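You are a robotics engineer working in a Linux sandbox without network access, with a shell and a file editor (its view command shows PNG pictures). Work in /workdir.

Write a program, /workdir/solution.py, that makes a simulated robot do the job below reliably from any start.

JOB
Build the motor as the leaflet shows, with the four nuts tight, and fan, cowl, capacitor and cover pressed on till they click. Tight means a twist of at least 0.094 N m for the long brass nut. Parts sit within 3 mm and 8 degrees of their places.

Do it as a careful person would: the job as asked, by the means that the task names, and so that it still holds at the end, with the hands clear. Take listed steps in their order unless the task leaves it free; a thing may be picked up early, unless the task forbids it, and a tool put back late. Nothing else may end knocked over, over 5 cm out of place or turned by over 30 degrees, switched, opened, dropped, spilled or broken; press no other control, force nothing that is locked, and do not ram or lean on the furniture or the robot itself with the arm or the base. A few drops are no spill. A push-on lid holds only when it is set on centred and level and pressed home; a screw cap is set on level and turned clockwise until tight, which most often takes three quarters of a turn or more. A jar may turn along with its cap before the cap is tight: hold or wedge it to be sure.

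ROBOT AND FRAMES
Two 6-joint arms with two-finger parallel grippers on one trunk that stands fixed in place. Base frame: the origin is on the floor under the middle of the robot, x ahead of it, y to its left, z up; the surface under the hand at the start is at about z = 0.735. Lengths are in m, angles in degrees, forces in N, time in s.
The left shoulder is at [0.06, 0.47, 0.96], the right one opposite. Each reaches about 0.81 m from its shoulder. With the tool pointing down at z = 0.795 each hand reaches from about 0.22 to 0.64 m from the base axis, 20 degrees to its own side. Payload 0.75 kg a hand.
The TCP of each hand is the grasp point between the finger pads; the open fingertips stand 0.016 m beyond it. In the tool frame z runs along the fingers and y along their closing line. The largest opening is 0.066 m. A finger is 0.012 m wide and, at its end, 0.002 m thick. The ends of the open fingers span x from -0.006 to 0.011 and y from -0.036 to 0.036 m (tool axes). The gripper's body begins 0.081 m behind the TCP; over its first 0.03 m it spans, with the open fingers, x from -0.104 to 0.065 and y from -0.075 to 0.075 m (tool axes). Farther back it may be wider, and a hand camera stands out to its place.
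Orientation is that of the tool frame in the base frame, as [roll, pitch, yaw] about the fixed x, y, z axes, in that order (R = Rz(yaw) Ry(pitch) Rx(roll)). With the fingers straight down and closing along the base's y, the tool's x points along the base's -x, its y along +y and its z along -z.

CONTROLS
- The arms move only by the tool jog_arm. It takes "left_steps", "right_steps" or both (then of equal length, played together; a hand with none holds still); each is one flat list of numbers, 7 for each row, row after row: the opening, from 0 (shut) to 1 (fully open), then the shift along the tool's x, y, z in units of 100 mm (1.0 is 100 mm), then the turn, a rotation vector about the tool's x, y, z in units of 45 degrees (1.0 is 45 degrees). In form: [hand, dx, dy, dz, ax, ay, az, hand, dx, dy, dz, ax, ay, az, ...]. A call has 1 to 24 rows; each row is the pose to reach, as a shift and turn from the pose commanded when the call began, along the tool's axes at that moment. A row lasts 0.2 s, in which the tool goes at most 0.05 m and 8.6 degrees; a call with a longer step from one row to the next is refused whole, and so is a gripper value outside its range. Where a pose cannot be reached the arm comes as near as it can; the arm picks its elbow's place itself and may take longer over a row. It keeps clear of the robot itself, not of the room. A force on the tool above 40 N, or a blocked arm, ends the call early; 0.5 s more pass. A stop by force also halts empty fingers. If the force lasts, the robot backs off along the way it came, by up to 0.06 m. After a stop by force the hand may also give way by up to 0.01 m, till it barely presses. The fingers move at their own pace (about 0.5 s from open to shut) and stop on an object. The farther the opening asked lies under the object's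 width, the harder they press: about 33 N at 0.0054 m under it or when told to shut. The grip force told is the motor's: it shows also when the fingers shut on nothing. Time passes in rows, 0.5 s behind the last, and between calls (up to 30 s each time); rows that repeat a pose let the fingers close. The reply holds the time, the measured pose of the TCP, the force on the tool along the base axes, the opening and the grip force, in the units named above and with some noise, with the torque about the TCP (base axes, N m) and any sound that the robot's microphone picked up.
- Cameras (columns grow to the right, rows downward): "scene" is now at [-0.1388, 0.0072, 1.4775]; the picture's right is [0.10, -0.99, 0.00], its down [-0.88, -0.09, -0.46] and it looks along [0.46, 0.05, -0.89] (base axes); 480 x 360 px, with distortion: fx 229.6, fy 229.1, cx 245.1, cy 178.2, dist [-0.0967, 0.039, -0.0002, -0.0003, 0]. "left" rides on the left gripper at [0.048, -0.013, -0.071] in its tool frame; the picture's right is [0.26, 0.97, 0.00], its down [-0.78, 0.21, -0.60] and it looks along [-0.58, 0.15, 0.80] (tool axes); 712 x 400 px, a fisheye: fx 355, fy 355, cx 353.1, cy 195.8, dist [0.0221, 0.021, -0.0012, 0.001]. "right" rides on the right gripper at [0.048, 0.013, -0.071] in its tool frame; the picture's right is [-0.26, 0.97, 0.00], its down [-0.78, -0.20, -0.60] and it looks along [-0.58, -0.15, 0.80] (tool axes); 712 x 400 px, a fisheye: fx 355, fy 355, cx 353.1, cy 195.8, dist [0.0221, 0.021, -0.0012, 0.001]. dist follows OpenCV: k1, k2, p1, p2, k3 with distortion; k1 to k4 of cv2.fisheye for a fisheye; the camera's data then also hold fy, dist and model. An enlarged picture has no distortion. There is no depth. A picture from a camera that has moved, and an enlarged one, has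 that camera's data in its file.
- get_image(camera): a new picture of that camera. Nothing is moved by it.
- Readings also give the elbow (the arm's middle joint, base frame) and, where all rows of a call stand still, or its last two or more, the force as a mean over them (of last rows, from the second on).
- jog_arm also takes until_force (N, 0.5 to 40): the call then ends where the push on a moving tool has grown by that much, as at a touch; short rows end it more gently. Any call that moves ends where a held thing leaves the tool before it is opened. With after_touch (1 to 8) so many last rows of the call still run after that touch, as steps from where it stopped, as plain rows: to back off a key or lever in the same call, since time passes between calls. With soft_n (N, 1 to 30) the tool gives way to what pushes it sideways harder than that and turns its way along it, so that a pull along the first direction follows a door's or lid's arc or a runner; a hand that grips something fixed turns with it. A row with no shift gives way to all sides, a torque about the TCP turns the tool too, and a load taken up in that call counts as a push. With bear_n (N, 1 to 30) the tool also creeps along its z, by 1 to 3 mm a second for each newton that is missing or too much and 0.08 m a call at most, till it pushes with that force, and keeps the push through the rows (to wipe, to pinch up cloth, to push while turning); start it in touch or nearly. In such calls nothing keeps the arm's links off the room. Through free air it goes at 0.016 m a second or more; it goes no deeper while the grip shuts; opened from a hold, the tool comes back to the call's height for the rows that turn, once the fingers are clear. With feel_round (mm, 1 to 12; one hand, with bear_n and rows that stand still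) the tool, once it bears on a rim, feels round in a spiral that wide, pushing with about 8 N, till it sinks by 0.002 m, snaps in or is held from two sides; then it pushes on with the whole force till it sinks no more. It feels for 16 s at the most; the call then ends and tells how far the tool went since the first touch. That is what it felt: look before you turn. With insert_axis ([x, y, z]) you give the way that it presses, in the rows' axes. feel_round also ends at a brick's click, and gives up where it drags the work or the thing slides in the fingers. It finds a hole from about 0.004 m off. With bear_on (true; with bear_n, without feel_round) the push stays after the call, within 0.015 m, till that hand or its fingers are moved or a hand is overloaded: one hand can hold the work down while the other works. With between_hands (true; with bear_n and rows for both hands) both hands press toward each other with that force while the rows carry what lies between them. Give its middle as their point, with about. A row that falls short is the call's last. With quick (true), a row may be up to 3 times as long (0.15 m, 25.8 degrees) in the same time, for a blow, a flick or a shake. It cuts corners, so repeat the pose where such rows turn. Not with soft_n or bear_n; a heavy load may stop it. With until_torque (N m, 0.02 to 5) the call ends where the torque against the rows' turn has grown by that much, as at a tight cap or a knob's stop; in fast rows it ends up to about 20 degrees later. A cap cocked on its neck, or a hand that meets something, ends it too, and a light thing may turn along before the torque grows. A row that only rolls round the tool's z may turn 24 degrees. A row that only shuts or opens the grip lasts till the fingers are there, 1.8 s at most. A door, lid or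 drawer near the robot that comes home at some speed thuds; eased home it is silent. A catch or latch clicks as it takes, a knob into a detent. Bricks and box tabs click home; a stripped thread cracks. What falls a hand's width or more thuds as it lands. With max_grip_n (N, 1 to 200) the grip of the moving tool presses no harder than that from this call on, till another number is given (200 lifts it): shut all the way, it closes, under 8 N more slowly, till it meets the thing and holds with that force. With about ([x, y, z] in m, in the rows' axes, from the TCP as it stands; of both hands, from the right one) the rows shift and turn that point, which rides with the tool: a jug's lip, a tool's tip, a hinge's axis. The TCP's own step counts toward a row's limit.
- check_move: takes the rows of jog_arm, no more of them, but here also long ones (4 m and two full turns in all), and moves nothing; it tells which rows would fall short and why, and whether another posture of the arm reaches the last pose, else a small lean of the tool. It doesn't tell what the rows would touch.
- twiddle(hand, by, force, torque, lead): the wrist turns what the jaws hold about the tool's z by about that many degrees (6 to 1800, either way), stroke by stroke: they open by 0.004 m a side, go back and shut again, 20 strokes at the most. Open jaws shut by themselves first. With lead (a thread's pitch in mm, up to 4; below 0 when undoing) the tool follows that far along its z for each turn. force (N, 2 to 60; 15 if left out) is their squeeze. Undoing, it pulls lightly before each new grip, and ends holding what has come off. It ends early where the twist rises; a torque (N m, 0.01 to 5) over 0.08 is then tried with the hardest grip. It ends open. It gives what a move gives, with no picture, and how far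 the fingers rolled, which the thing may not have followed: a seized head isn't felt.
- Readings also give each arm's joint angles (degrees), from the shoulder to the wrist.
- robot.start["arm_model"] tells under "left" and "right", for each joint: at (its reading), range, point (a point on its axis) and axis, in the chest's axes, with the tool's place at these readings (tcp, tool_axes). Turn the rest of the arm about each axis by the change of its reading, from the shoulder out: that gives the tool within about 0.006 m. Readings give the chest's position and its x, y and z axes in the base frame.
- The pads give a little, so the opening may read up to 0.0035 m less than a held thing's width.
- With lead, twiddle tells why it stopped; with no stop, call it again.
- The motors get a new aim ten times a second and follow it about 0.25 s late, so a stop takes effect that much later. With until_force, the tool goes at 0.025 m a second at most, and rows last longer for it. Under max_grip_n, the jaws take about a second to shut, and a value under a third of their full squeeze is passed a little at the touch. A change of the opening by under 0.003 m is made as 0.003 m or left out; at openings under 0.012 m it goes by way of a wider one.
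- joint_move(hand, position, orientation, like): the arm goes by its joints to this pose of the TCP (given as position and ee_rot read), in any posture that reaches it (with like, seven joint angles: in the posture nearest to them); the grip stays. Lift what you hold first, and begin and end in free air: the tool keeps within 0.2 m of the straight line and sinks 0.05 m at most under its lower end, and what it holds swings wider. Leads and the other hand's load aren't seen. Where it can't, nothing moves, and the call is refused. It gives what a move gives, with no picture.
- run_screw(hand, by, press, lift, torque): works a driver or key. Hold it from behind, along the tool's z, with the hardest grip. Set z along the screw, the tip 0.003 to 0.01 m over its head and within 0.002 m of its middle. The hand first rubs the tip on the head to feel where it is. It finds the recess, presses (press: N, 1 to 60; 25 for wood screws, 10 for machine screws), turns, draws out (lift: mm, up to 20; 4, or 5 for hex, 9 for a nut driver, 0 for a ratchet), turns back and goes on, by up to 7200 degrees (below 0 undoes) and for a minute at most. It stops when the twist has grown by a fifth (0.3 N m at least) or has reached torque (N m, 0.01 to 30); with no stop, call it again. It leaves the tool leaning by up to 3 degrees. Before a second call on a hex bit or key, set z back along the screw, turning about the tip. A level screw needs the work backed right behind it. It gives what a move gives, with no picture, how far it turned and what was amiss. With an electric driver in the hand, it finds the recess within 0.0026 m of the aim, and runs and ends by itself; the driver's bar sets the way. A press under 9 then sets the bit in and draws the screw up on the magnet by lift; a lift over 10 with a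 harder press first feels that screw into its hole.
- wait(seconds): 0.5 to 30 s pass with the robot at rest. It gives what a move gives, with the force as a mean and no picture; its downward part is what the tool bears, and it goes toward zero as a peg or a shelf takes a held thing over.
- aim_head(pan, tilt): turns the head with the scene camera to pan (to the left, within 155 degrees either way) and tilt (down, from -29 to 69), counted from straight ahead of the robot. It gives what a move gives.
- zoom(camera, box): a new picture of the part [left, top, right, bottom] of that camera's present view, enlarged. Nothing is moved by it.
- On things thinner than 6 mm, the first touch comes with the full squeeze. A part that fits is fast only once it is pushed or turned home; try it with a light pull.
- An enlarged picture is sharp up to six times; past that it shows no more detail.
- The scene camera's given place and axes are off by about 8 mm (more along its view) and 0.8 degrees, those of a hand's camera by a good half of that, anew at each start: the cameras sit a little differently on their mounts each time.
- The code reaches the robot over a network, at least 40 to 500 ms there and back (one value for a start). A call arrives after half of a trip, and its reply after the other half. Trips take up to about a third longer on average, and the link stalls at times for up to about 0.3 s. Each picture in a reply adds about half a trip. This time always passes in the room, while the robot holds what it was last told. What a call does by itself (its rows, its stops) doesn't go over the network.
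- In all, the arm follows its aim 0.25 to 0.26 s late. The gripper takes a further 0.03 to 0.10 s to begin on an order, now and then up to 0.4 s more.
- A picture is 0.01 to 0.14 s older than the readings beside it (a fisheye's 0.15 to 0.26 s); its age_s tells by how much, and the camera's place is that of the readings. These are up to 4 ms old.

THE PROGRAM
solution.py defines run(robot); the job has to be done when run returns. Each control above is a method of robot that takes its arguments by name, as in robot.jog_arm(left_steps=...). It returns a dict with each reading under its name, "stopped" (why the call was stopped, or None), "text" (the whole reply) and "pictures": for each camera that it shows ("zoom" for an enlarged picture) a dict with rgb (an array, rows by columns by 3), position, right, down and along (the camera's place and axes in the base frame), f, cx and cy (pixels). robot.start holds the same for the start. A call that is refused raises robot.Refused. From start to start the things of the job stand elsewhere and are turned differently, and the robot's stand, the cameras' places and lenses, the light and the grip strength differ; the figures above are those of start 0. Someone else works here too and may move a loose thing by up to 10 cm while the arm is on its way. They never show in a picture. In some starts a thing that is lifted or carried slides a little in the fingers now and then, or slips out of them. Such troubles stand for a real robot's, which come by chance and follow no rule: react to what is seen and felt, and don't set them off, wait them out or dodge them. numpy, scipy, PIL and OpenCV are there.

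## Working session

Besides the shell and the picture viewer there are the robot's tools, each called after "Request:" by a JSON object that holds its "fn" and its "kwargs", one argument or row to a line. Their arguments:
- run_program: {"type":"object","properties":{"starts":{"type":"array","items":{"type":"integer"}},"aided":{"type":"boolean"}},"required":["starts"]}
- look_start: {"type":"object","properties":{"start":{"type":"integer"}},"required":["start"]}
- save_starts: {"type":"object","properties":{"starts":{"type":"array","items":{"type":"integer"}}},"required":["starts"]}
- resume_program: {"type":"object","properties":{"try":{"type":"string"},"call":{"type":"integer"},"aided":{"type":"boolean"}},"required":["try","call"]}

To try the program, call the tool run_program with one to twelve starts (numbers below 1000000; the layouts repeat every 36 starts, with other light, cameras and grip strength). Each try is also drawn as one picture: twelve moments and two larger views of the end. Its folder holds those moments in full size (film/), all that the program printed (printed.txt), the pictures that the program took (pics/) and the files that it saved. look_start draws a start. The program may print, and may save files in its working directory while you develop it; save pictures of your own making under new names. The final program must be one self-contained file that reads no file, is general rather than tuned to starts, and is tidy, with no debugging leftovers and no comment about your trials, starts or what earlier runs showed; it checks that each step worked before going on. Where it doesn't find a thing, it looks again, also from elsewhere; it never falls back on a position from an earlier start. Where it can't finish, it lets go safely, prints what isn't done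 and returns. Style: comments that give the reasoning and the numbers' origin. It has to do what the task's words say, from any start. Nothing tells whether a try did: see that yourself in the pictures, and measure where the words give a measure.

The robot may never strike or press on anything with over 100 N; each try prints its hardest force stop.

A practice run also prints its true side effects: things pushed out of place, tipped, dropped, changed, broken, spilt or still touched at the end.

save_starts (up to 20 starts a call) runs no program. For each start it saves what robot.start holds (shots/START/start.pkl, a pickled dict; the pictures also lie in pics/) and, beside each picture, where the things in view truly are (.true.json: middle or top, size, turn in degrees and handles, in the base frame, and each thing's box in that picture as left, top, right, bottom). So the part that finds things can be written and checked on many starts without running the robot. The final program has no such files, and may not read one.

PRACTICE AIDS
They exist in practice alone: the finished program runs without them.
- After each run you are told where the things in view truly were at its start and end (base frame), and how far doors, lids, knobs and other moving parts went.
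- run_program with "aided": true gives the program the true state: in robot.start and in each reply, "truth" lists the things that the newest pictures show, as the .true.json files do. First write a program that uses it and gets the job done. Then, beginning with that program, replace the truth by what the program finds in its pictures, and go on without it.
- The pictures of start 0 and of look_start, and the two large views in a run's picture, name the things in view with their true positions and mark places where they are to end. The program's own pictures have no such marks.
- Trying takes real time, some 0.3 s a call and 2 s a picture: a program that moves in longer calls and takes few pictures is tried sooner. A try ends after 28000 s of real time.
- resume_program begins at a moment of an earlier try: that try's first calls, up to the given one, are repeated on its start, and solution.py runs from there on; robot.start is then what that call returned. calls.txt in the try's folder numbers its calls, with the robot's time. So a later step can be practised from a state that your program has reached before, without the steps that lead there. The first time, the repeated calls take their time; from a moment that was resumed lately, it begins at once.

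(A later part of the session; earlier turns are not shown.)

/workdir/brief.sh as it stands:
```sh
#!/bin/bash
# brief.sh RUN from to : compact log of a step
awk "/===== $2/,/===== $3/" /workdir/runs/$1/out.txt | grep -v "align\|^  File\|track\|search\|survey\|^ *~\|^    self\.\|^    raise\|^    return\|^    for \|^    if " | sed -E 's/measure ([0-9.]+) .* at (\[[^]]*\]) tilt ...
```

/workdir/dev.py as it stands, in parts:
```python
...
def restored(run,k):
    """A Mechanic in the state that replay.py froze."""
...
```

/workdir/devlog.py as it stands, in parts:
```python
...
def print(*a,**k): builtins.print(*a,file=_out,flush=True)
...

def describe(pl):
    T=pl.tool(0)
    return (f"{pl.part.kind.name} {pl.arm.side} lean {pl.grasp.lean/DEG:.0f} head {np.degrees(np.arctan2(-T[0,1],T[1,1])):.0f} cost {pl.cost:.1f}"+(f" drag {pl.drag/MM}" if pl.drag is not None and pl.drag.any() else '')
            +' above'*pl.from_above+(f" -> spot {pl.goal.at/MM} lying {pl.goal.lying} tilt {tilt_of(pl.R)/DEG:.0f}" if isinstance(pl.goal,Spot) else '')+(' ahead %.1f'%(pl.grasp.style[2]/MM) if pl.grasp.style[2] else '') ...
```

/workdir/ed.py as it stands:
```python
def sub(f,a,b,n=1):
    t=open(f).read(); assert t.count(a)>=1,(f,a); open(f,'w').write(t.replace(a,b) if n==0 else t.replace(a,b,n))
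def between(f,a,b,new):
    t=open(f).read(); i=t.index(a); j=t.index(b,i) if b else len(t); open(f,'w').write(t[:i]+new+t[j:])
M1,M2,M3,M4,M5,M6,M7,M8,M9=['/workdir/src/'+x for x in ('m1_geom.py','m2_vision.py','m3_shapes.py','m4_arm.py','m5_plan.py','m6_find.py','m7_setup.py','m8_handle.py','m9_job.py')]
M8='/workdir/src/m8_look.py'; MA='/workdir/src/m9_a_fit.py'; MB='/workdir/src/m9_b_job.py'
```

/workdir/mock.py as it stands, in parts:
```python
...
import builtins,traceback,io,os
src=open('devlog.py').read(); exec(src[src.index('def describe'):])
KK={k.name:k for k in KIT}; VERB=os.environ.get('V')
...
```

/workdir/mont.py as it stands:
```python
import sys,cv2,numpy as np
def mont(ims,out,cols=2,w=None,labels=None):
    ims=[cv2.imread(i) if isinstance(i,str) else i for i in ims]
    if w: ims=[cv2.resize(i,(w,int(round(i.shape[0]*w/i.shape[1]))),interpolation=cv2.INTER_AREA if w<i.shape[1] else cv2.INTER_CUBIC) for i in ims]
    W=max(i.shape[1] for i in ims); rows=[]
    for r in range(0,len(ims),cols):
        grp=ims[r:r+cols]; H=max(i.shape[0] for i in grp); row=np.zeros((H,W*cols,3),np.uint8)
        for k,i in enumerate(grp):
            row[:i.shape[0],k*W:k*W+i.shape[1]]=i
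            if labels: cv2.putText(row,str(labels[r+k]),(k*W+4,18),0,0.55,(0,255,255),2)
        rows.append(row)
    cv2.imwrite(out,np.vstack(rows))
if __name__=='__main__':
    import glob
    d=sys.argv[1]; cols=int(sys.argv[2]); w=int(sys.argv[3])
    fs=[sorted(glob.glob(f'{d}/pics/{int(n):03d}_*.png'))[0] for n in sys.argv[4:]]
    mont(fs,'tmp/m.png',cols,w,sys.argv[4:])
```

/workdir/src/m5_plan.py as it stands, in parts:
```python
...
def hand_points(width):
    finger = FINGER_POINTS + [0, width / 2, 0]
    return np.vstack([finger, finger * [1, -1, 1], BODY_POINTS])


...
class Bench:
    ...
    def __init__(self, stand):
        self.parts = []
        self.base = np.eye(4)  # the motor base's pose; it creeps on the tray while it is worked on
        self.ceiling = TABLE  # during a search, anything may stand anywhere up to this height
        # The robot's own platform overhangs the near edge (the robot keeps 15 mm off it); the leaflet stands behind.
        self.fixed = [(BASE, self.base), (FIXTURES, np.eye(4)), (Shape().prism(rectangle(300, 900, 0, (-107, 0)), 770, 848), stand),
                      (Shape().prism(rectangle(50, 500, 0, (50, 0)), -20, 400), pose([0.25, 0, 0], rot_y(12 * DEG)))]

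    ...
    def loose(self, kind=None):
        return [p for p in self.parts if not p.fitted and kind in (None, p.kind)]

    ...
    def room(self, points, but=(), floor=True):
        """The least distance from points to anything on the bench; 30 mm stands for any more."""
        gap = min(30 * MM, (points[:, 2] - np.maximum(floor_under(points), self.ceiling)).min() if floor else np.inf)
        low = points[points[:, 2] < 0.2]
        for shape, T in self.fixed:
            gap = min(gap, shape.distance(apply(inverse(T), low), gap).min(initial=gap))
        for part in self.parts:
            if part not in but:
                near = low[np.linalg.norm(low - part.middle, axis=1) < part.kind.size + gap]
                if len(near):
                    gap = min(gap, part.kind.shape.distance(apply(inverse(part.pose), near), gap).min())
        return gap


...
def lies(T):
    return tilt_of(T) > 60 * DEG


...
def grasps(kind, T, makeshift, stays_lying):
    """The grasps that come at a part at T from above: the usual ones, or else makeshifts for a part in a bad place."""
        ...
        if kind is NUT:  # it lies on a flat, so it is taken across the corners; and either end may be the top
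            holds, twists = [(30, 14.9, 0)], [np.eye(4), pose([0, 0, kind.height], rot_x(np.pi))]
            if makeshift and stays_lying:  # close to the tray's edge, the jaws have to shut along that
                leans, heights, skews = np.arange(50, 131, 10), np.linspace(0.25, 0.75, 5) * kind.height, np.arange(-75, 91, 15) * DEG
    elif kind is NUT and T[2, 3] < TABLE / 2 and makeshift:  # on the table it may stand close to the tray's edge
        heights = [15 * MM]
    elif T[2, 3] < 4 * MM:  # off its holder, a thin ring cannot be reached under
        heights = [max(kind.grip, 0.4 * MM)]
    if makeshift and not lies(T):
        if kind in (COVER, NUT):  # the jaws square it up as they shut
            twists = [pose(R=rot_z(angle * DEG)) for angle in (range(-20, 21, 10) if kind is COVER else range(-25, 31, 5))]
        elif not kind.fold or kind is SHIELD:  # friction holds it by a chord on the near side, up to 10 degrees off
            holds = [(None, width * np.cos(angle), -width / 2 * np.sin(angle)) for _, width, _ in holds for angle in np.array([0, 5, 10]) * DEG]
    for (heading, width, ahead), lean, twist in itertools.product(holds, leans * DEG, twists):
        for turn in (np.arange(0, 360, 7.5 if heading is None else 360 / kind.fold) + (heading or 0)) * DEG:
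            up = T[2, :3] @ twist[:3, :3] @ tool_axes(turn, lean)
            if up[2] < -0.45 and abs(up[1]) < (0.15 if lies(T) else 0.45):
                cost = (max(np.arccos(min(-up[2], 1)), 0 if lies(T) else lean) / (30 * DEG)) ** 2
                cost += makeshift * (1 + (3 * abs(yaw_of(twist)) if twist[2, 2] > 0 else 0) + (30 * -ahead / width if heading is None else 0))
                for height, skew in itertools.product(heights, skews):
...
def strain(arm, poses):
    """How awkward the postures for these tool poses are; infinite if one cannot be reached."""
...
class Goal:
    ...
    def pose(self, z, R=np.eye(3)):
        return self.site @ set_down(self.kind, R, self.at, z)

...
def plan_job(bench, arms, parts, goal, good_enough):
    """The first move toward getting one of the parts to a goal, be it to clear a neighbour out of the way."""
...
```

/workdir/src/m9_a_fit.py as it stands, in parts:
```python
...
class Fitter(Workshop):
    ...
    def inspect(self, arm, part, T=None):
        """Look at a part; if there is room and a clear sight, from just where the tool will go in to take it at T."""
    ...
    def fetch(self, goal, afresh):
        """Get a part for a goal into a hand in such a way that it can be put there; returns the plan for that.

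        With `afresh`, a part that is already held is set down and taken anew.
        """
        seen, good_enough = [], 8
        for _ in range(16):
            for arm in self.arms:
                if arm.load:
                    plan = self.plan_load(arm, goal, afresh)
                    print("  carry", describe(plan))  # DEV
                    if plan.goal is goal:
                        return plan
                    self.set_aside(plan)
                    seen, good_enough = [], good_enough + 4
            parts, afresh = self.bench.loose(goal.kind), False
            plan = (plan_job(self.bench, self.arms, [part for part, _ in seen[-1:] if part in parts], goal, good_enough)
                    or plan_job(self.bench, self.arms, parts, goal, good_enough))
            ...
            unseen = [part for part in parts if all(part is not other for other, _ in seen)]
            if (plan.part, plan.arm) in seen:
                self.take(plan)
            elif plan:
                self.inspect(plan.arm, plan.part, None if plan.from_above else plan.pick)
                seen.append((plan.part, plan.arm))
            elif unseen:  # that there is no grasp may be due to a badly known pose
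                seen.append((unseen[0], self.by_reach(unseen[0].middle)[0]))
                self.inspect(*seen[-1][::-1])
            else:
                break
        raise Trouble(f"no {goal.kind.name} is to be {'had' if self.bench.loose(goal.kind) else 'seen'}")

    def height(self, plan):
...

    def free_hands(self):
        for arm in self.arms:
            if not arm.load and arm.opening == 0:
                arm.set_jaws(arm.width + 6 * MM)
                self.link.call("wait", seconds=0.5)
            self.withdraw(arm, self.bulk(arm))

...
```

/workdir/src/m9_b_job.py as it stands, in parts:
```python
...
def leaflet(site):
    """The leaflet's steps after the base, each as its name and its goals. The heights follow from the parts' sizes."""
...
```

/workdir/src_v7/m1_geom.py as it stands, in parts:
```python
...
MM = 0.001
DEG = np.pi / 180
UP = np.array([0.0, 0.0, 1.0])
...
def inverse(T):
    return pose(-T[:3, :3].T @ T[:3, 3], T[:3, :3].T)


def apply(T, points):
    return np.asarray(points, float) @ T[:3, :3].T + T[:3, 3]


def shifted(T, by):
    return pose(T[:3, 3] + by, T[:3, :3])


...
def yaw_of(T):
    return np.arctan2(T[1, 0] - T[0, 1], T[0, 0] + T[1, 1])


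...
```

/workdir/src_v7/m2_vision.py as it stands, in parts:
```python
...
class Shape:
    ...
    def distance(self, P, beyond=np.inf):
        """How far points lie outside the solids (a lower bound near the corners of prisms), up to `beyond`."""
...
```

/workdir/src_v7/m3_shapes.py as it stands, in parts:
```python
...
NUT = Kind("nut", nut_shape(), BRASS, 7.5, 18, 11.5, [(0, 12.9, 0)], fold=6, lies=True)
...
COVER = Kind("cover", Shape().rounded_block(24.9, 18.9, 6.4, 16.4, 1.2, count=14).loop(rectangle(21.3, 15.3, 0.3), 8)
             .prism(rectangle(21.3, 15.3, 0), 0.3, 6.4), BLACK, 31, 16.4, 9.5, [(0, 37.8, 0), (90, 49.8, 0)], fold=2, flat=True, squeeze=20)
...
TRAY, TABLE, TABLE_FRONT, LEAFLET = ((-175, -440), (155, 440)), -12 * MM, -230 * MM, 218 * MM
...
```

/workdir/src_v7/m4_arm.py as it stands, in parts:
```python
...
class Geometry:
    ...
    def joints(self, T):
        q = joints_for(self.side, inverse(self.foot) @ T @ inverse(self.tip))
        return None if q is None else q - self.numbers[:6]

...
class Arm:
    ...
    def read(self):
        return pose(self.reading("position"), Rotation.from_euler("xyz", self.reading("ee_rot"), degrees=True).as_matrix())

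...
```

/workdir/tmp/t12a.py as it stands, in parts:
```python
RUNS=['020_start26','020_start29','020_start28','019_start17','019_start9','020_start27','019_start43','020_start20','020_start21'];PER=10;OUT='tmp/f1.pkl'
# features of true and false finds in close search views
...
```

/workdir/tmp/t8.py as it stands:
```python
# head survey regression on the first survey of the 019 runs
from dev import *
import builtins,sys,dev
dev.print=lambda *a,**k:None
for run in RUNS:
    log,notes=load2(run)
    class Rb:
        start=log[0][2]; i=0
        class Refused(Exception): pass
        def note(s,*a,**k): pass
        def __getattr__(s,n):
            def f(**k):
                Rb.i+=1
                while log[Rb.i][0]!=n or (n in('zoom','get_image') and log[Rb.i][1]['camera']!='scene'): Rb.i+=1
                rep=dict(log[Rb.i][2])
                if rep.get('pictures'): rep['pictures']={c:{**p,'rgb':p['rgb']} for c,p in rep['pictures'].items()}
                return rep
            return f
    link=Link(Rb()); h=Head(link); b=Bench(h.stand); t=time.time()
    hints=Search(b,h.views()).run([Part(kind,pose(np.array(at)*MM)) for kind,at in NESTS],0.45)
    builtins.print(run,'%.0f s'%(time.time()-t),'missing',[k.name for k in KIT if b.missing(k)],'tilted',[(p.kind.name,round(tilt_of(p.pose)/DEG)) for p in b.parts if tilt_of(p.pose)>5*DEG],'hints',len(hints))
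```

```bash
cd /workdir; pkill -f "replay.py"; pkill -f "for r in"; cat > tmp/t16.py <<'E'
from dev import *
src=open('devlog.py').read(); exec(src[src.index('def describe'):])
m,S,log,notes=restored('020_start28',0)
nut=m.bench.loose(NUT)[0]; nut.pose[:3,3]=[.110,.0733,0]
print([(p.kind.name,(p.middle/MM).round()) for p in m.bench.loose()],[a.geometry.shoulder/MM for a in m.arms])
goal=leaflet(m.bench.base)[7][1][3]
t=time.process_time(); pl=plan_job(m.bench,m.arms,m.bench.loose(NUT),goal,8); print(describe(pl) if pl else None,'%.1f s'%(time.process_time()-t))
R=[]
for g in grasps(NUT,nut.pose,True,False):
    T=nut.pose@g.twist@g.tool
    st=[strain(a,[T]) for a in m.arms]
    qs=[a.geometry.joints(T) for a in m.arms]
    if all(q is None for q in qs): continue
    hand=hand_points(g.wide); at=apply(T,hand)
    room=m.bench.room(at,[nut],floor=False); room2=m.bench.room(apply(shifted(T,15*MM*UP),hand),[nut],floor=False)
    R.append((min(st)<np.inf,room,f"lean {round(g.lean/DEG,1)} tw {yaw_of(g.twist)/DEG:.0f} room {room/MM:.1f} {room2/MM:.1f} strain {[round(float(s),1) for s in st]} z {T[:3,2]} q {[None if q is None else (q/DEG).round() for q in qs]}"))
for r in sorted(R,reverse=True)[:12]: print(r[2])
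print()
for r in sorted([r for r in R if r[1]>2*MM],reverse=True)[:12]: print(r[2])
E
python3 - < tmp/t16.py
```

```text
[('cowl', array([  35., -244.,   16.])), ('cover', array([-189., -320.,    4.])), ('fan', array([ 108., -370.,    7.])), ('capacitor', array([ -72., -299.,   26.])), ('nut', array([110.,  73.,   9.])), ('slinger ring', array([ 85., 280.,   8.]))] [array([-432.47,  618.99,  211.09]), array([-434.37, -321.84,  213.84])]
None 20.3 s
lean 25.0 tw -25 room 0.7 0.5 strain [inf, 1.4] z [ 0.24  0.34 -0.91] q [None, array([ 34.,  67.,  37.,   9.,  55., -24.])]
lean 27.5 tw -10 room 0.6 -1.4 strain [inf, 1.3] z [ 0.46  0.08 -0.89] q [None, array([ 41.,  66.,  39., -19.,  53.,  40.])]
lean 27.5 tw -15 room 0.6 -3.5 strain [inf, 2.0] z [ 0.46  0.04 -0.88] q [None, array([ 41.,  68.,  35., -21.,  57.,  46.])]
lean 30.0 tw -10 room -0.0 -2.1 strain [inf, 0.9] z [ 0.5   0.09 -0.86] q [None, array([ 41.,  64.,  44., -22.,  49.,  43.])]
lean 22.5 tw 0 room -0.7 -2.0 strain [inf, 3.7] z [ 0.36  0.13 -0.92] q [None, array([ 39.,  69.,  30., -10.,  60.,  23.])]
lean 30.0 tw -20 room -0.8 -3.8 strain [inf, 0.8] z [ 0.25  0.43 -0.87] q [None, array([ 32.,  63.,  45.,  17.,  48., -36.])]
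lean 22.5 tw 10 room -1.1 -2.2 strain [inf, 2.2] z [ 0.33  0.19 -0.92] q [None, array([37., 68., 33., -5., 58., 10.])]
lean 27.5 tw -25 room -1.1 -2.3 strain [inf, 0.9] z [ 0.27  0.38 -0.89] q [None, array([ 33.,  64.,  42.,  11.,  50., -26.])]
lean 32.5 tw -15 room -1.1 -4.2 strain [inf, 0.7] z [ 0.23  0.48 -0.85] q [None, array([ 31.,  63.,  46.,  23.,  47., -46.])]
lean 47.5 tw 5 room -1.1 -1.0 strain [inf, 2.9] z [ 0.06  0.73 -0.68] q [None, array([ 25.,  69.,  41.,  49.,  56., -84.])]
lean 45.0 tw 5 room -1.1 -3.1 strain [inf, 3.2] z [ 0.06  0.7  -0.71] q [None, array([ 25.,  70.,  39.,  45.,  57., -80.])]
lean 22.5 tw 15 room -1.1 -2.1 strain [inf, 2.0] z [ 0.32  0.22 -0.92] q [None, array([37., 68., 34., -2., 57.,  4.])]

lean 52.5 tw -10 room 15.5 25.6 strain [inf, inf] z [ 0.52 -0.61 -0.6 ] q [array([-44.,  82.,  19., -11.,  28.,   9.]), None]
lean 52.5 tw -5 room 15.5 25.6 strain [inf, inf] z [ 0.57 -0.56 -0.6 ] q [array([-45.,  81.,  20.,   0.,  26.,  -5.]), None]
lean 52.5 tw 0 room 15.3 19.2 strain [inf, inf] z [ 0.61 -0.51 -0.6 ] q [array([-46.,  82.,  17.,  11.,  29., -18.]), None]
lean 55.0 tw 0 room 13.6 22.7 strain [inf, inf] z [ 0.63 -0.53 -0.57] q [array([-46.,  79.,  26.,  16.,  21., -23.]), None]
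lean 55.0 tw -5 room 13.5 24.1 strain [inf, inf] z [ 0.59 -0.58 -0.57] q [array([-45.,  78.,  28.,   1.,  19.,  -5.]), None]
lean 55.0 tw -10 room 13.5 24.1 strain [inf, inf] z [ 0.53 -0.63 -0.57] q [array([-43.,  78.,  27., -15.,  21.,  13.]), None]
lean 55.0 tw -15 room 13.5 24.1 strain [inf, inf] z [ 0.48 -0.67 -0.57] q [array([-42.,  80.,  23., -26.,  24.,  27.]), None]
lean 55.0 tw 5 room 13.1 15.1 strain [inf, inf] z [ 0.68 -0.47 -0.57] q [array([-48.,  81.,  21.,  26.,  26., -35.]), None]
lean 57.5 tw -15 room 12.8 23.9 strain [inf, inf] z [ 0.49 -0.69 -0.53] q [array([-42.,  78.,  29., -34.,  19.,  36.]), None]
lean 57.5 tw -20 room 12.8 23.9 strain [inf, inf] z [ 0.43 -0.73 -0.53] q [array([-40.,  81.,  22., -40.,  25.,  44.]), None]
lean 57.5 tw -10 room 12.1 23.7 strain [inf, inf] z [ 0.55 -0.65 -0.53] q [array([-43.,  77.,  31., -20.,  15.,  19.]), None]
lean 60.0 tw -25 room 11.8 22.9 strain [inf, inf] z [ 0.37 -0.79 -0.49] q [array([-39.,  87.,  13., -47.,  31.,  52.]), None]
```

```bash
cd /workdir; python3 - <<'E'
from ed import *
sub(M5,'''    if makeshift and not lies(T):
        if kind in (COVER, NUT):''','''    if makeshift and not lies(T):
        if not kind.flat:  # rolled over, the hand is slimmer on the robot's side, and so gets behind the motor
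            leans = np.r_[-45:-10:5, leans]
        if kind in (COVER, NUT):''')
E
sed -i 's/^for r in sorted(\[r for r in R.*$//' tmp/t16.py; python3 - < tmp/t16.py; sed -n 283,327p src/m5_plan.py
```

```text
[('cowl', array([  35., -244.,   16.])), ('cover', array([-189., -320.,    4.])), ('fan', array([ 108., -370.,    7.])), ('capacitor', array([ -72., -299.,   26.])), ('nut', array([110.,  73.,   9.])), ('slinger ring', array([ 85., 280.,   8.]))] [array([-432.47,  618.99,  211.09]), array([-434.37, -321.84,  213.84])]
None 26.3 s
lean 25.0 tw -25 room 0.7 0.5 strain [inf, 1.4] z [ 0.24  0.34 -0.91] q [None, array([ 34.,  67.,  37.,   9.,  55., -24.])]
lean 27.5 tw -10 room 0.6 -1.4 strain [inf, 1.3] z [ 0.46  0.08 -0.89] q [None, array([ 41.,  66.,  39., -19.,  53.,  40.])]
lean 27.5 tw -15 room 0.6 -3.5 strain [inf, 2.0] z [ 0.46  0.04 -0.88] q [None, array([ 41.,  68.,  35., -21.,  57.,  46.])]
lean -25.0 tw -15 room -0.0 -3.0 strain [inf, 2.9] z [ 0.43  0.03 -0.9 ] q [None, array([  41.,   68.,   34.,  -19.,   59., -135.])]
lean 30.0 tw -10 room -0.0 -2.1 strain [inf, 0.9] z [ 0.5   0.09 -0.86] q [None, array([ 41.,  64.,  44., -22.,  49.,  43.])]
lean 22.5 tw 0 room -0.7 -2.0 strain [inf, 3.7] z [ 0.36  0.13 -0.92] q [None, array([ 39.,  69.,  30., -10.,  60.,  23.])]
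lean 30.0 tw -20 room -0.8 -3.8 strain [inf, 0.8] z [ 0.25  0.43 -0.87] q [None, array([ 32.,  63.,  45.,  17.,  48., -36.])]
lean 22.5 tw 10 room -1.1 -2.2 strain [inf, 2.2] z [ 0.33  0.19 -0.92] q [None, array([37., 68., 33., -5., 58., 10.])]
lean 27.5 tw -25 room -1.1 -2.3 strain [inf, 0.9] z [ 0.27  0.38 -0.89] q [None, array([ 33.,  64.,  42.,  11.,  50., -26.])]
lean 32.5 tw -15 room -1.1 -4.2 strain [inf, 0.7] z [ 0.23  0.48 -0.85] q [None, array([ 31.,  63.,  46.,  23.,  47., -46.])]
lean 47.5 tw 5 room -1.1 -1.0 strain [inf, 2.9] z [ 0.06  0.73 -0.68] q [None, array([ 25.,  69.,  41.,  49.,  56., -84.])]
lean -25.0 tw -10 room -1.1 -2.8 strain [inf, 2.1] z [ 0.42  0.07 -0.9 ] q [None, array([  41.,   66.,   38.,  -17.,   55., -141.])]

    def pose(self, z, R=np.eye(3)):
        return self.site @ set_down(self.kind, R, self.at, z)

    def attitudes(self, grasp):
        """The ways in which the part may be turned here, each with a cost."""
        if self.fold and not isinstance(grasp, Tamp):
            return [(0.0, rot_z(yaw * DEG)) for yaw in np.arange(0, 360, 360 / self.fold)]
        return [(0.0, rot_z(yaw * DEG - grasp.heading)) for yaw in np.arange(0, 360, 7.5)]

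    def prospect(self, R):
        """What is still to be done for a part that is left here."""
        return 0.0


class Spot(Goal):
    """A free place on the tray where a part is set down, to be taken up again with a better grip.

    `outlook` gives the cost of going on from a resting pose.
    """

    def __init__(self, kind, at, lying, outlook):
        super().__init__(np.eye(4), kind, at / MM, 25, 0, 0, 0)
        self.lying, self.outlook, self.known = lying, outlook, {}

    def attitudes(self, grasp):
        # Let go at up to 0.6 of the angle at which it would tip over, a part rocks back upright.
        most = min(0.6 * np.arctan(min(self.kind.radius, 30 * MM) / (self.kind.height / 2)), 30 * DEG) * (self.kind is not NUT)
        tips = [(0, np.pi / 2), (0, -np.pi / 2)] if self.lying else [(3 * share ** 2, share * most) for share in {0, 0.5, 1} if most or not share]
        hinge = rot_z(grasp.heading) @ [0, 1, 0]
        return [(cost, rot_z(yaw - grasp.heading) @ rot(hinge * tip)) for cost, tip in tips
                for yaw in np.arange(0, 360, 30 if self.lying else 15) * DEG]

    def rest(self, R):
        """The pose in which the part ends when let go in the attitude R."""
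        return self.pose(0, on_side(self.kind, np.arctan2(R[1, 2], R[0, 2])) if self.lying else rot_z(yaw_of(R)))

    def prospect(self, R):
        key = round(np.arctan2(R[1, 2], R[0, 2]) / (30 * DEG)) % 12 if self.lying else 0
            self.known[key] = self.outlook(self.rest(R))


class Plan:
    """A way to move a part: it is taken (`from_above`, or along the fingers), drawn out by `drag` and left at `goal`
```

```bash
cd /workdir; python3 - <<'E'
from ed import *
sub(M5,'''        if not kind.flat:  # rolled over, the hand is slimmer on the robot's side, and so gets behind the motor
            leans = np.r_[-45:-10:5, leans]
''','')
sub(M5,'''        self.ceiling = TABLE  # during a search, anything may stand anywhere up to this height
''','''        self.ceiling = TABLE  # during a search, anything may stand anywhere up to this height
        self.daring = 0.0  # the hand's model is ample, so as a last resort this much is added to the room for it
''')
sub(M5,'''gap = min(gap, part.kind.shape.distance(apply(inverse(part.pose), near), gap).min())
        return gap
''','''gap = min(gap, part.kind.shape.distance(apply(inverse(part.pose), near), gap).min())
        return gap + self.daring
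''')
sub(MA,'''        seen, good_enough = [], 8
        for _ in range(16):
            for arm in self.arms:
                if arm.load:
''','''        seen, good_enough, self.bench.daring = [], 8, 0.0
        for _ in range(18):
            for arm in self.arms:
                if arm.load:
                    self.bench.daring = 0.0
''')
sub(MA,'''                self.inspect(*seen[-1][::-1])
            else:
''','''                self.inspect(*seen[-1][::-1])
            elif parts and self.bench.daring < 5 * MM:
                self.bench.daring += 3 * MM
            else:
''')
sub(MA,'''    def free_hands(self):
''','''    def free_hands(self):
        self.bench.daring = 0.0
''')
sub(MA,"seen, good_enough, self.bench.daring = [], 8, 0.0","seen, good_enough = [], 8")
sub('tmp/t16.py','t=time.process_time(); pl=','m.bench.daring=3*MM; t=time.process_time(); pl=')
E
python3 - < tmp/t16.py | head -3; cat exp11.py | sed -n 1,200p
```

```text
[('cowl', array([  35., -244.,   16.])), ('cover', array([-189., -320.,    4.])), ('fan', array([ 108., -370.,    7.])), ('capacitor', array([ -72., -299.,   26.])), ('nut', array([110.,  73.,   9.])), ('slinger ring', array([ 85., 280.,   8.]))] [array([-432.47,  618.99,  211.09]), array([-434.37, -321.84,  213.84])]
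nut right lean 25 head 37 cost 9.5 above 3.6 s
lean 25.0 tw -25 room 3.7 3.5 strain [inf, 1.4] z [ 0.24  0.34 -0.91] q [None, array([ 34.,  67.,  37.,   9.,  55., -24.])]
class Stop(BaseException): pass
def main(robot):
    cap=globals().get('CAP',2000); nuts=globals().get('NUTS','place'); tries=globals().get('TRIES',4)
    call=Link.call
    def capped(self,control,**k):
        if self.readings['time_s']>cap: raise Stop()
        return call(self,control,**k)
    Link.call=capped
    def persist(self, work):
        for attempt in range(tries):
            try:
                if attempt:
                    self.free_hands()
                    if not any(arm.load for arm in self.arms): self.survey()
                return work(attempt)
            except Trouble as trouble:
                say(f"  t={self.link.readings['time_s']:.0f} {trouble}"); last=trouble
        raise last
    Fitter.persist=persist
    done=[]
    try:
        m=Mechanic(robot); steps=leaflet(m.bench.base); broken=False
        m.persist(lambda attempt: attempt or m.survey())
        for name,goals in steps:
            if broken and name not in ('cover','capacitor'): continue
            print('=====',name,'t=%.0f call %d'%(m.link.readings['time_s'],len(robot.log))); robot.note('step',name=name)
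            try:
                if goals[0].kind is NUT and nuts=='full': m.fit_nuts(goals)
                else:
                    for goal in goals: m.persist(lambda attempt: m.put_in(goal,attempt))
                done.append('%s %.0f'%(name.split()[-1][:4],m.link.readings['time_s']))
            except Exception as e:
                say('FAILED',name,repr(e)); print(traceback.format_exc()); broken=broken or name in ('stator','rotor','top end shield')
                try: m.stand_down()
                except Exception as e: say('stand_down',repr(e)); print(traceback.format_exc())
            robot.save()
        m.stand_down()
    except Stop: say('time cap')
    finally: say(', '.join(done))
```

```bash
cd /workdir; pkill -f "python3.13 -$"; ps aux | grep "python3" | grep -v grep | awk '{print $2,$11,$12,$13}'; (python3 -u mock.py 2 5 11 6 > tmp/mA.txt 2>&1 &); (echo "RUNS=['020_start%d'%k for k in range(20,32)]"; cat tmp/t8.py) | timeout 560 python3 -u - ; cat tmp/mA.txt
```

```text
  File "<stdin>", line 21, in <module>
  File "/workdir/src/m6_find.py", line 214, in run
    finds = [self.at_seed(kind, *seed) for seed in self.seeds(kind)] if self.bench.missing(kind) else []
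             ~~~~~~~~~~~~^^^^^^^^^^^^^
  File "/workdir/src/m6_find.py", line 181, in at_seed
    score, T = examine(view, kind, poses(), reach, self.wood)
               ~~~~~~~^^^^^^^^^^^^^^^^^^^^^^^^^^^^^^^^^^^^^^^
  File "/workdir/src/m6_find.py", line 131, in examine
    return max([(judge(view, kind, T, wood), T) for T in fitted], key=lambda found: found[0], default=(0, None))
                 ~~~~~^^^^^^^^^^^^^^^^^^^^^
  File "/workdir/src/m6_find.py", line 117, in judge
    return np.mean([fits.mean()] + [weakest] * lies(T)) * np.clip(max(colour, (weakest - 0.35) / 0.2), 0, 1)
                                   ~~~~~~~~~~^~~~~~~~~
TypeError: can't multiply sequence by non-int of type 'numpy.bool'
```

```bash
cd /workdir; python3 - <<'E'
from ed import *
sub(M6,'''    return np.mean([fits.mean()] + [weakest] * lies(T)) * np.clip(max(colour, (weakest - 0.35) / 0.2), 0, 1)
''','''    edges = (fits.mean() + weakest) / 2 if lies(T) else fits.mean()
    return edges * np.clip(max(colour, (weakest - 0.35) / 0.2), 0, 1)
''')
E
(echo "RUNS=['020_start%d'%k for k in range(20,32)]"; cat tmp/t8.py) | timeout 560 python3 -u - ; cat tmp/mA.txt
```

```text
020_start20 16 s missing ['slinger ring'] tilted [('top end shield', 24), ('nut', 89)] hints 11
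020_start21 15 s missing ['fan'] tilted [('nut', 90), ('nut', 90)] hints 6
020_start22 16 s missing ['washer'] tilted [('nut', 89)] hints 9
020_start23 17 s missing [] tilted [('nut', 89)] hints 7
020_start24 14 s missing [] tilted [('fan', 20)] hints 7
020_start25 15 s missing [] tilted [] hints 9
020_start26 17 s missing [] tilted [('cowl', 21)] hints 4
020_start27 16 s missing [] tilted [('cowl', 94), ('cover', 22)] hints 8
020_start28 15 s missing ['top end shield'] tilted [('cover', 32)] hints 2
020_start29 18 s missing ['top end shield', 'washer'] tilted [('stator', 20)] hints 4
020_start30 14 s missing [] tilted [('nut', 90)] hints 10
020_start31 17 s missing [] tilted [] hints 4
== 0 2 [0.49 0.05] sim 2420 s, calls 953, pics 271, cpu 134, arms apart 50 at 983
  plan t=348 top end shield left lean 75 head -120 cost 19.3 above -> spot [ 20. 180.] lying False tilt 15
  carry top end shield left lean 75 head -120 cost 7.0 -> spot [ 20. 180.] lying False tilt 15
```

```bash
cd /workdir; for r in 26 27 28; do grep -m1 "^survey" runs/020_start$r/out.txt | cut -c1-900; done; ./brief.sh 020_start27 cowl zzz 200 | cut -c1-420 | head -30; cat tmp/mA.txt
```

```text
survey: missing [] [('stato', [35, 159, -1], 0), ('cowl', [158, -70, 0], 21), ('cover', [-61, -198, 0], 0), ('top e', [-135, -51, 0], 0), ('fan', [103, -193, 0], 0), ('capac', [-66, -330, 0], 0), ('nut', [120, 55, 0], 1), ('nut', [-146, -382, 0], 1), ('nut', [18, -166, 0], 1), ('nut', [-150, -350, 0], 1), ('beari', [-125, 220, 6], 0), ('beari', [-125, 280, 6], 0), ('sling', [85, 280, 6], 0), ('wave ', [-125, 160, 8], 0), ('washe', [-130, -150, 8], 0), ('washe', [-130, -198, 8], 0), ('washe', [-130, -246, 8], 0), ('washe', [-130, -294, 8], 0), ('rotor', [-175, -317, 3], 87)]
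survey: missing [] [('stato', [-16, 195, -1], 0), ('cowl', [145, -186, 30], 94), ('cover', [161, -299, -4], 22), ('top e', [145, 290, 0], 0), ('fan', [52, -165, 0], 0), ('rotor', [110, 362, 0], 1), ('capac', [-69, -325, 0], 0), ('nut', [105, 48, 0], 1), ('nut', [-37, -235, 0], 1), ('nut', [-129, -69, 0], 1), ('nut', [121, -3, 0], 1), ('beari', [-125, 220, 6], 0), ('beari', [-125, 280, 6], 0), ('sling', [85, 280, 6], 0), ('wave ', [-125, 160, 8], 0), ('washe', [-130, -150, 8], 0), ('washe', [-130, -198, 8], 0), ('washe', [-130, -246, 8], 0), ('washe', [-130, -294, 8], 0)]
survey: missing [] [('stato', [-3, 183, 0], 1), ('cowl', [35, -244, 0], 0), ('cover', [-185, -320, -3], 32), ('fan', [108, -370, 0], 0), ('rotor', [23, 325, 0], 0), ('capac', [-72, -299, 0], 0), ('nut', [-48, -142, 0], 0), ('nut', [-156, 116, 0], 1), ('nut', [-73, -106, 0], 1), ('nut', [138, -19, 0], 1), ('beari', [-125, 220, 6], 0), ('beari', [-125, 280, 6], 0), ('sling', [85, 280, 6], 0), ('wave ', [-125, 160, 8], 0), ('washe', [-130, -150, 8], 0), ('washe', [-130, -198, 8], 0), ('washe', [-130, -246, 8], 0), ('washe', [-130, -294, 8], 0), ('top e', [164, 305, -3], 24)]
===== cowl t=1991 call 953
plan t=1991 cowl right lean 90 head 8 cost 9.0|L [(0.17), (0.11), (0.04), (0.1)] [ 1.3 -12.5 -0.0] at [ 145.9 -198.8 29.9] tilt 94.0
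t=2006 the cowl is not where it was
plan t=2028 cowl right lean 25 head 46 cost 0.7|L [(0.9)] [-0.2 0.0 -0.6] at [ 162.4 -188.8 -3.6] tilt 18.4
plan t=2033 cowl right lean 30 head 46 cost 1.0|G [-0.8 0.4 0.1] w 58.9 force 19.3|m 0.8 [ 158.8 -189.2 24.5] 18.4
carry cowl right lean 30 head 46 cost 0.0|m 0.7 [ -1.5 1.6 172.2] 0.4|m 0.7 [ 0.6 0. 148.5] 0.4|sink [ 0.1 0.6 143.2] s0.7 F-0.2 -0.1 1.0|sink [ 0.3 0.6 136.5] s-0.7 F-0.2 1.3 1.0|sink [ 0.5 0.6 130.5] s0.0 F0.6 0.6 0.8|sink [ 0.2 0.1 124.6] s0.1 F0.6 0.9 1.1|sink [ 0.2 0.1 121.1] s0.6 F0.6 0.9 1.4|m 0.8 [ 0.5 0. 121.0] 0.2
touch t=2077 cowl right lean 15 head 46 cost 0.3|sink [ 0.0 0.0 120.8] s2.3 F0.6 0.6 5.2|sink [ 1.0 1.0 120.7] s2.6 F0.4 1.3 9.5|sink [ 1.3 1.3 120.7] s5.2 F0.0 -0.7 9.7|press 6 [0.9 1.0 1.0] [-1.4, -1.2, 8.7]|press 12 [0.9 0.8 0.9] [0.1, -1.0, 14.5]|! jog_arm {'heard': 'snap'}|press 18 [ 0.8 0.4 -0.4 ] [1.6, -1.0, 19.6]|===== cover t=2115 call 1018
plan t=2115 cover right lean 30 head 91 cost 2.1|L [(0.7), (0.64), (0.58)] [ 1.4 2.1 -0.5] at [ 162.3 -297.2 -4.7] tilt 26.9
plan t=2127 cover right lean 35 head 91 cost 3.0|G [-1.1 0.3 -0.9 ] w 49.0 force 18.8|m 0.6 [ 155.0 -298.6 24.0] 27.7
carry cover right lean 35 head 91 cost 1.6|m 0.7 [ -1.2 -69.2 62.3] 3.8
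t=2154 the cover has shifted in the fingers|m 0.8 [ -1.3 -68.5 62.0] 3.4
carry cover right lean 35 head 90 cost 2.0|m 0.6 [ 0.4 -72.5 63.4] 0.9|m 0.6 [ -0.2 -71.9 36.2] 0.3|sink [ -1.1 -72.2 32.7] s2.5 F-1.3 -0.4 2.0|sink [ -0.0 -71.9 28.6] s1.6 F-1.7 -1.6 2.1|m 0.7 [ 0.6 -71.7 28. ] 0.5
touch t=2176 cover right lean 10 head 90 cost 0.4|sink [ 0.9 -71.9 28.3] s1.8 F0.5 0.4 3.4|sink [ 1.3 -71.6 28.1] s2.1 F-1.3 -1.3 7.7|sink [ 1.3 -71.4 28.0] s4.0 F-3.1 -4.0 8.6|press 6 [1.0 0.3 0.4] [-0.6, -0.9, 9.2]|press 12 [1.0 0.3 0.2] [0.5, 1.6, 15.7]|! jog_arm {'heard': 'snap'}|press 18 [ 0.9 -0.1 -0.5] [1.7, 1.4, 20.2]|===== capacitor t=2207 call 1069
plan t=2207 capacitor right lean 50 head -15 cost 7.8|L [(0.87)] [-0.6 1.5 -0.6] at [ -69.3 -323.0 -0.7] tilt 0.2
plan t=2232 capacitor right lean 50 head -15 cost 7.8|G [ 0.6 -0.5 0.6] w 23.6 force 18.0|m 0.8 [ -70.6 -323.9 29.2] 0.4
carry capacitor right lean 50 head -15 cost 3.9|m 0.7 [ 2.7 70.0 56.7] 0.1|m 0.7 [-0.7 71.7 30.1] 0.3|sink [-0.5 72.3 25.4] s1.3 F-3.0 -6.2 2.2|sink [-0.2 72.2 20.9] s1.5 F-3.9 -6.1 2.9|sink [ 1.1 72.5 20.8] s5.8 F-3.8 -6.5 5.8|m 0.6 [-0.9 71.5 52.4] 1.2|m 0.7 [-0.6 72.5 31.0] 0.3|sink [-0.4 72.0 24.9] s-0.1 F-3.1 -6.7 1.9|sink [ 0.1 72.0 20.5] s1.6 F-3.1 -7.6 4.0|sink [ 1.3 72.2 20.0] s5.5 F-5.0 -9.3 6.5|m 0.7 [-3.3
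t=2380 the capacitor has shifted in the fingers|m 0.7 [ 1.3 71.5 52.2] 3.5
carry capacitor right lean 50 head -7 cost 3.0|m 0.6 [ 1.6 69.9 56.5] 2.1|m 0.7 [-1.1 72.3 31.5] 0.3|m 0.7 [ 0.3 72.0 29.9] 0.2|sink [ 1.0 74.2 27.2] s3.3 F-1.9 -4.4 2.5|sink [ 2.0 74.3 27.2] s9.3 F-5.7 -9.3 7.0|m 0.6 [-0.8 71.0 53.6] 1.5|m 0.7 [ 0.0 71.7 28.9] 0.5|sink [ 0.7 72.4 25.5] s2.6 F-2.7 -6.5 3.1|sink [ 2.0 72.7 25.3] s8.5 F-4.6 -8.8 7.4|m 0.8 [-1.8 71.2 53.0] 0.9|m 0.8 [ 1.2 71.7 29.5] 0.7|sink [ 1.0 72.1 
t=2578 the capacitor does not go in|m 0.8 [-0.8 72.1 53.0] 1.5
carry capacitor right lean 50 head -15 cost 8.5 -> spot [-120. 60.] lying False tilt 15|m 0.8 [-130.8 62.4 25.9] 15.3|sink [-126.7 61.4 2.4] s1.4 F-1.0 -5.1 2.7|sink [-125.0 63.1 2.1] s2.8 F-1.5 -5.9 5.0|sink [-124.7 63.6 2.2] s5.8 F-2.4 -4.8 5.6
plan t=2608 capacitor left lean 15 head -59 cost 0.3|L [(0.91)] [-3.5 2.8 -0.0] at [-123.5 62.8 -0.0] tilt 0.2
plan t=2622 capacitor left lean 15 head -59 cost 0.3|G [-1.5 0.2 -0.4] w 23.6 force 19.5|m 0.9 [-124.6 63.6 30.7] 0.4
carry capacitor left lean 15 head -59 cost 0.0|m 0.5 [ 0.2 75.6 58.9] 0.9|m 0.5 [ 0.2 75.6 58.9] 0.9|m 0.8 [ 1.3 71.7 31.8] 0.7|m 0.8 [-0.0 72.5 30.5] 0.1|sink [ 0.1 72.2 25.1] s0.6 F0.9 -0.2 1.4|sink [ 0.0 72.0 20.5] s1.4 F-0.5 0.6 3.2|sink [ 0.3 71.7 19.4] s4.9 F-1.8 1.0 6.0|m 0.6 [-1.3 73.5 54.3] 0.4|m 0.5 [ 0.4 71.8 30.6] 1.0|m 0.5 [ 0.4 71.8 30.6] 1.0|sink [-0.1 71.3 25.7 ] s1.0 F-0.6 1.1 5.8|sink [ 1.2 70.2 25.
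t=2710 the capacitor has shifted in the fingers|m 0.9 [ 0.4 76.7 54.1] 4.0
carry capacitor left lean 15 head -51 cost 0.0|m 0.6 [-1.7 73.2 55.1] 0.2|m 0.6 [-1.7 73.2 55.1] 0.2|m 0.6 [-0.6 72.6 28.3 ] 0.9|m 0.6 [-0.6 72.6 28.2] 0.9|m 0.9 [ 0.1 71.3 31.6] 0.5|sink [ 0.3 71.4 25.4] s-0.2 F1.0 -0.8 1.5|sink [ 1.4 70.1 25.4] s6.0 F-1.8 2.1 6.9|m 0.6 [-2.0 74.3 55.3] 1.9|m 0.8 [ 0.4 71.5 30.4] 0.5|sink [ 0.9 71.7 25.9] s1.5 F0.0 0.8 5.7|sink [ 2.0 70.2 26.0] s6.1 F-3.1 2.5 8.1|m 0.6 [-2.9 73.7 54
t=2776 the capacitor has shifted in the fingers|m 0.8 [-0.5 74.1 57.1 ] 3.4
carry capacitor left lean 15 head -59 cost 0.1|m 0.6 [-0.3 75.0 53.8] 0.5|m 0.8 [ 1.7 71.0 30.5 ] 0.3|m 0.8 [ 0.0 71.6 30.9] 0.2|sink [-0.7 72.0 24.7] s-0.2 F-0.5 -0.2 2.2|sink [ 0.0 71.7 21.1] s2.4 F-1.4 2.7 5.0|sink [ 0.7 70.9 16.3] s3.6 F-0.5 -0.8 3.1|sink [ 0.6 70.8 13.6] s1.1 F-1.7 1.2 5.5|sink [ 1.0 70.4 13.1] s1.5 F-3.0 1.6 6.6|m 0.7 [ 0.1 71.7 13.0] 1.2
touch t=2832 capacitor left lean 15 head -44 cost 0.3|sink [ 0.3 72.5 13.3 ] s0.8 F0.2 0.2 1.7|sink [ 2.0 70.4 12.9] s5.6 F0.0 1.8 8.7|press 6 [ 1.6 -1.2 5.0] [0.1, 0.0, 9.8]|! jog_arm {'heard': 'snap'}|press 12 [ 0.1 0.9 -0.5] [2.7, -3.2, 12.3]|spri 186, bear 268, stat 486, roto 605, bear 681, shie 763, wash 1019, ring 1901, fan 1991, cowl 2115, cove 2207, capa 2872|calls 1468 real 6428 cpu 321|
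== 0 2 [0.49 0.05] sim 2420 s, calls 953, pics 271, cpu 134, arms apart 50 at 983
  plan t=348 top end shield left lean 75 head -120 cost 19.3 above -> spot [ 20. 180.] lying False tilt 15
  carry top end shield left lean 75 head -120 cost 7.0 -> spot [ 20. 180.] lying False tilt 15
```

```bash
cd /workdir; ls runs/020_start27 | head -20; grep -n "FAILED\|^  t=" runs/020_start27/out.txt | head; grep -c . runs/020_start27/printed.txt; tail -5 runs/020_start27/printed.txt | cut -c1-600; grep "nut done" runs/020_start27/out.txt; cat tmp/mA.txt
```

```text
calls.txt
film
film.png
log.pkl
out.txt
pics
printed.txt
solution.py
65:  t=343 the stator has shifted in the fingers
72:  t=374 something is in the left hand's way
341:  t=1398 the fingers missed the nut
355:  t=1475 the fingers missed the nut
369:  t=1555 the fingers missed the nut
399:  t=1717 the fingers missed the nut
422:  t=1823 the fingers missed the nut
423:FAILED nuts Trouble('the fingers missed the nut')
498:  t=2006 the cowl is not where it was
543:  t=2154 the cover has shifted in the fingers
16
  t=2578 the capacitor does not go in
  t=2710 the capacitor has shifted in the fingers
  t=2776 the capacitor has shifted in the fingers
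spri 186, bear 268, stat 486, roto 605, bear 681, shie 763, wash 1019, ring 1901, fan 1991, cowl 2115, cove 2207, capa 2872
calls 1468 real 6428 cpu 321
== 0 2 [0.49 0.05] sim 2420 s, calls 953, pics 271, cpu 134, arms apart 50 at 983
  plan t=348 top end shield left lean 75 head -120 cost 19.3 above -> spot [ 20. 180.] lying False tilt 15
  carry top end shield left lean 75 head -120 cost 7.0 -> spot [ 20. 180.] lying False tilt 15
```

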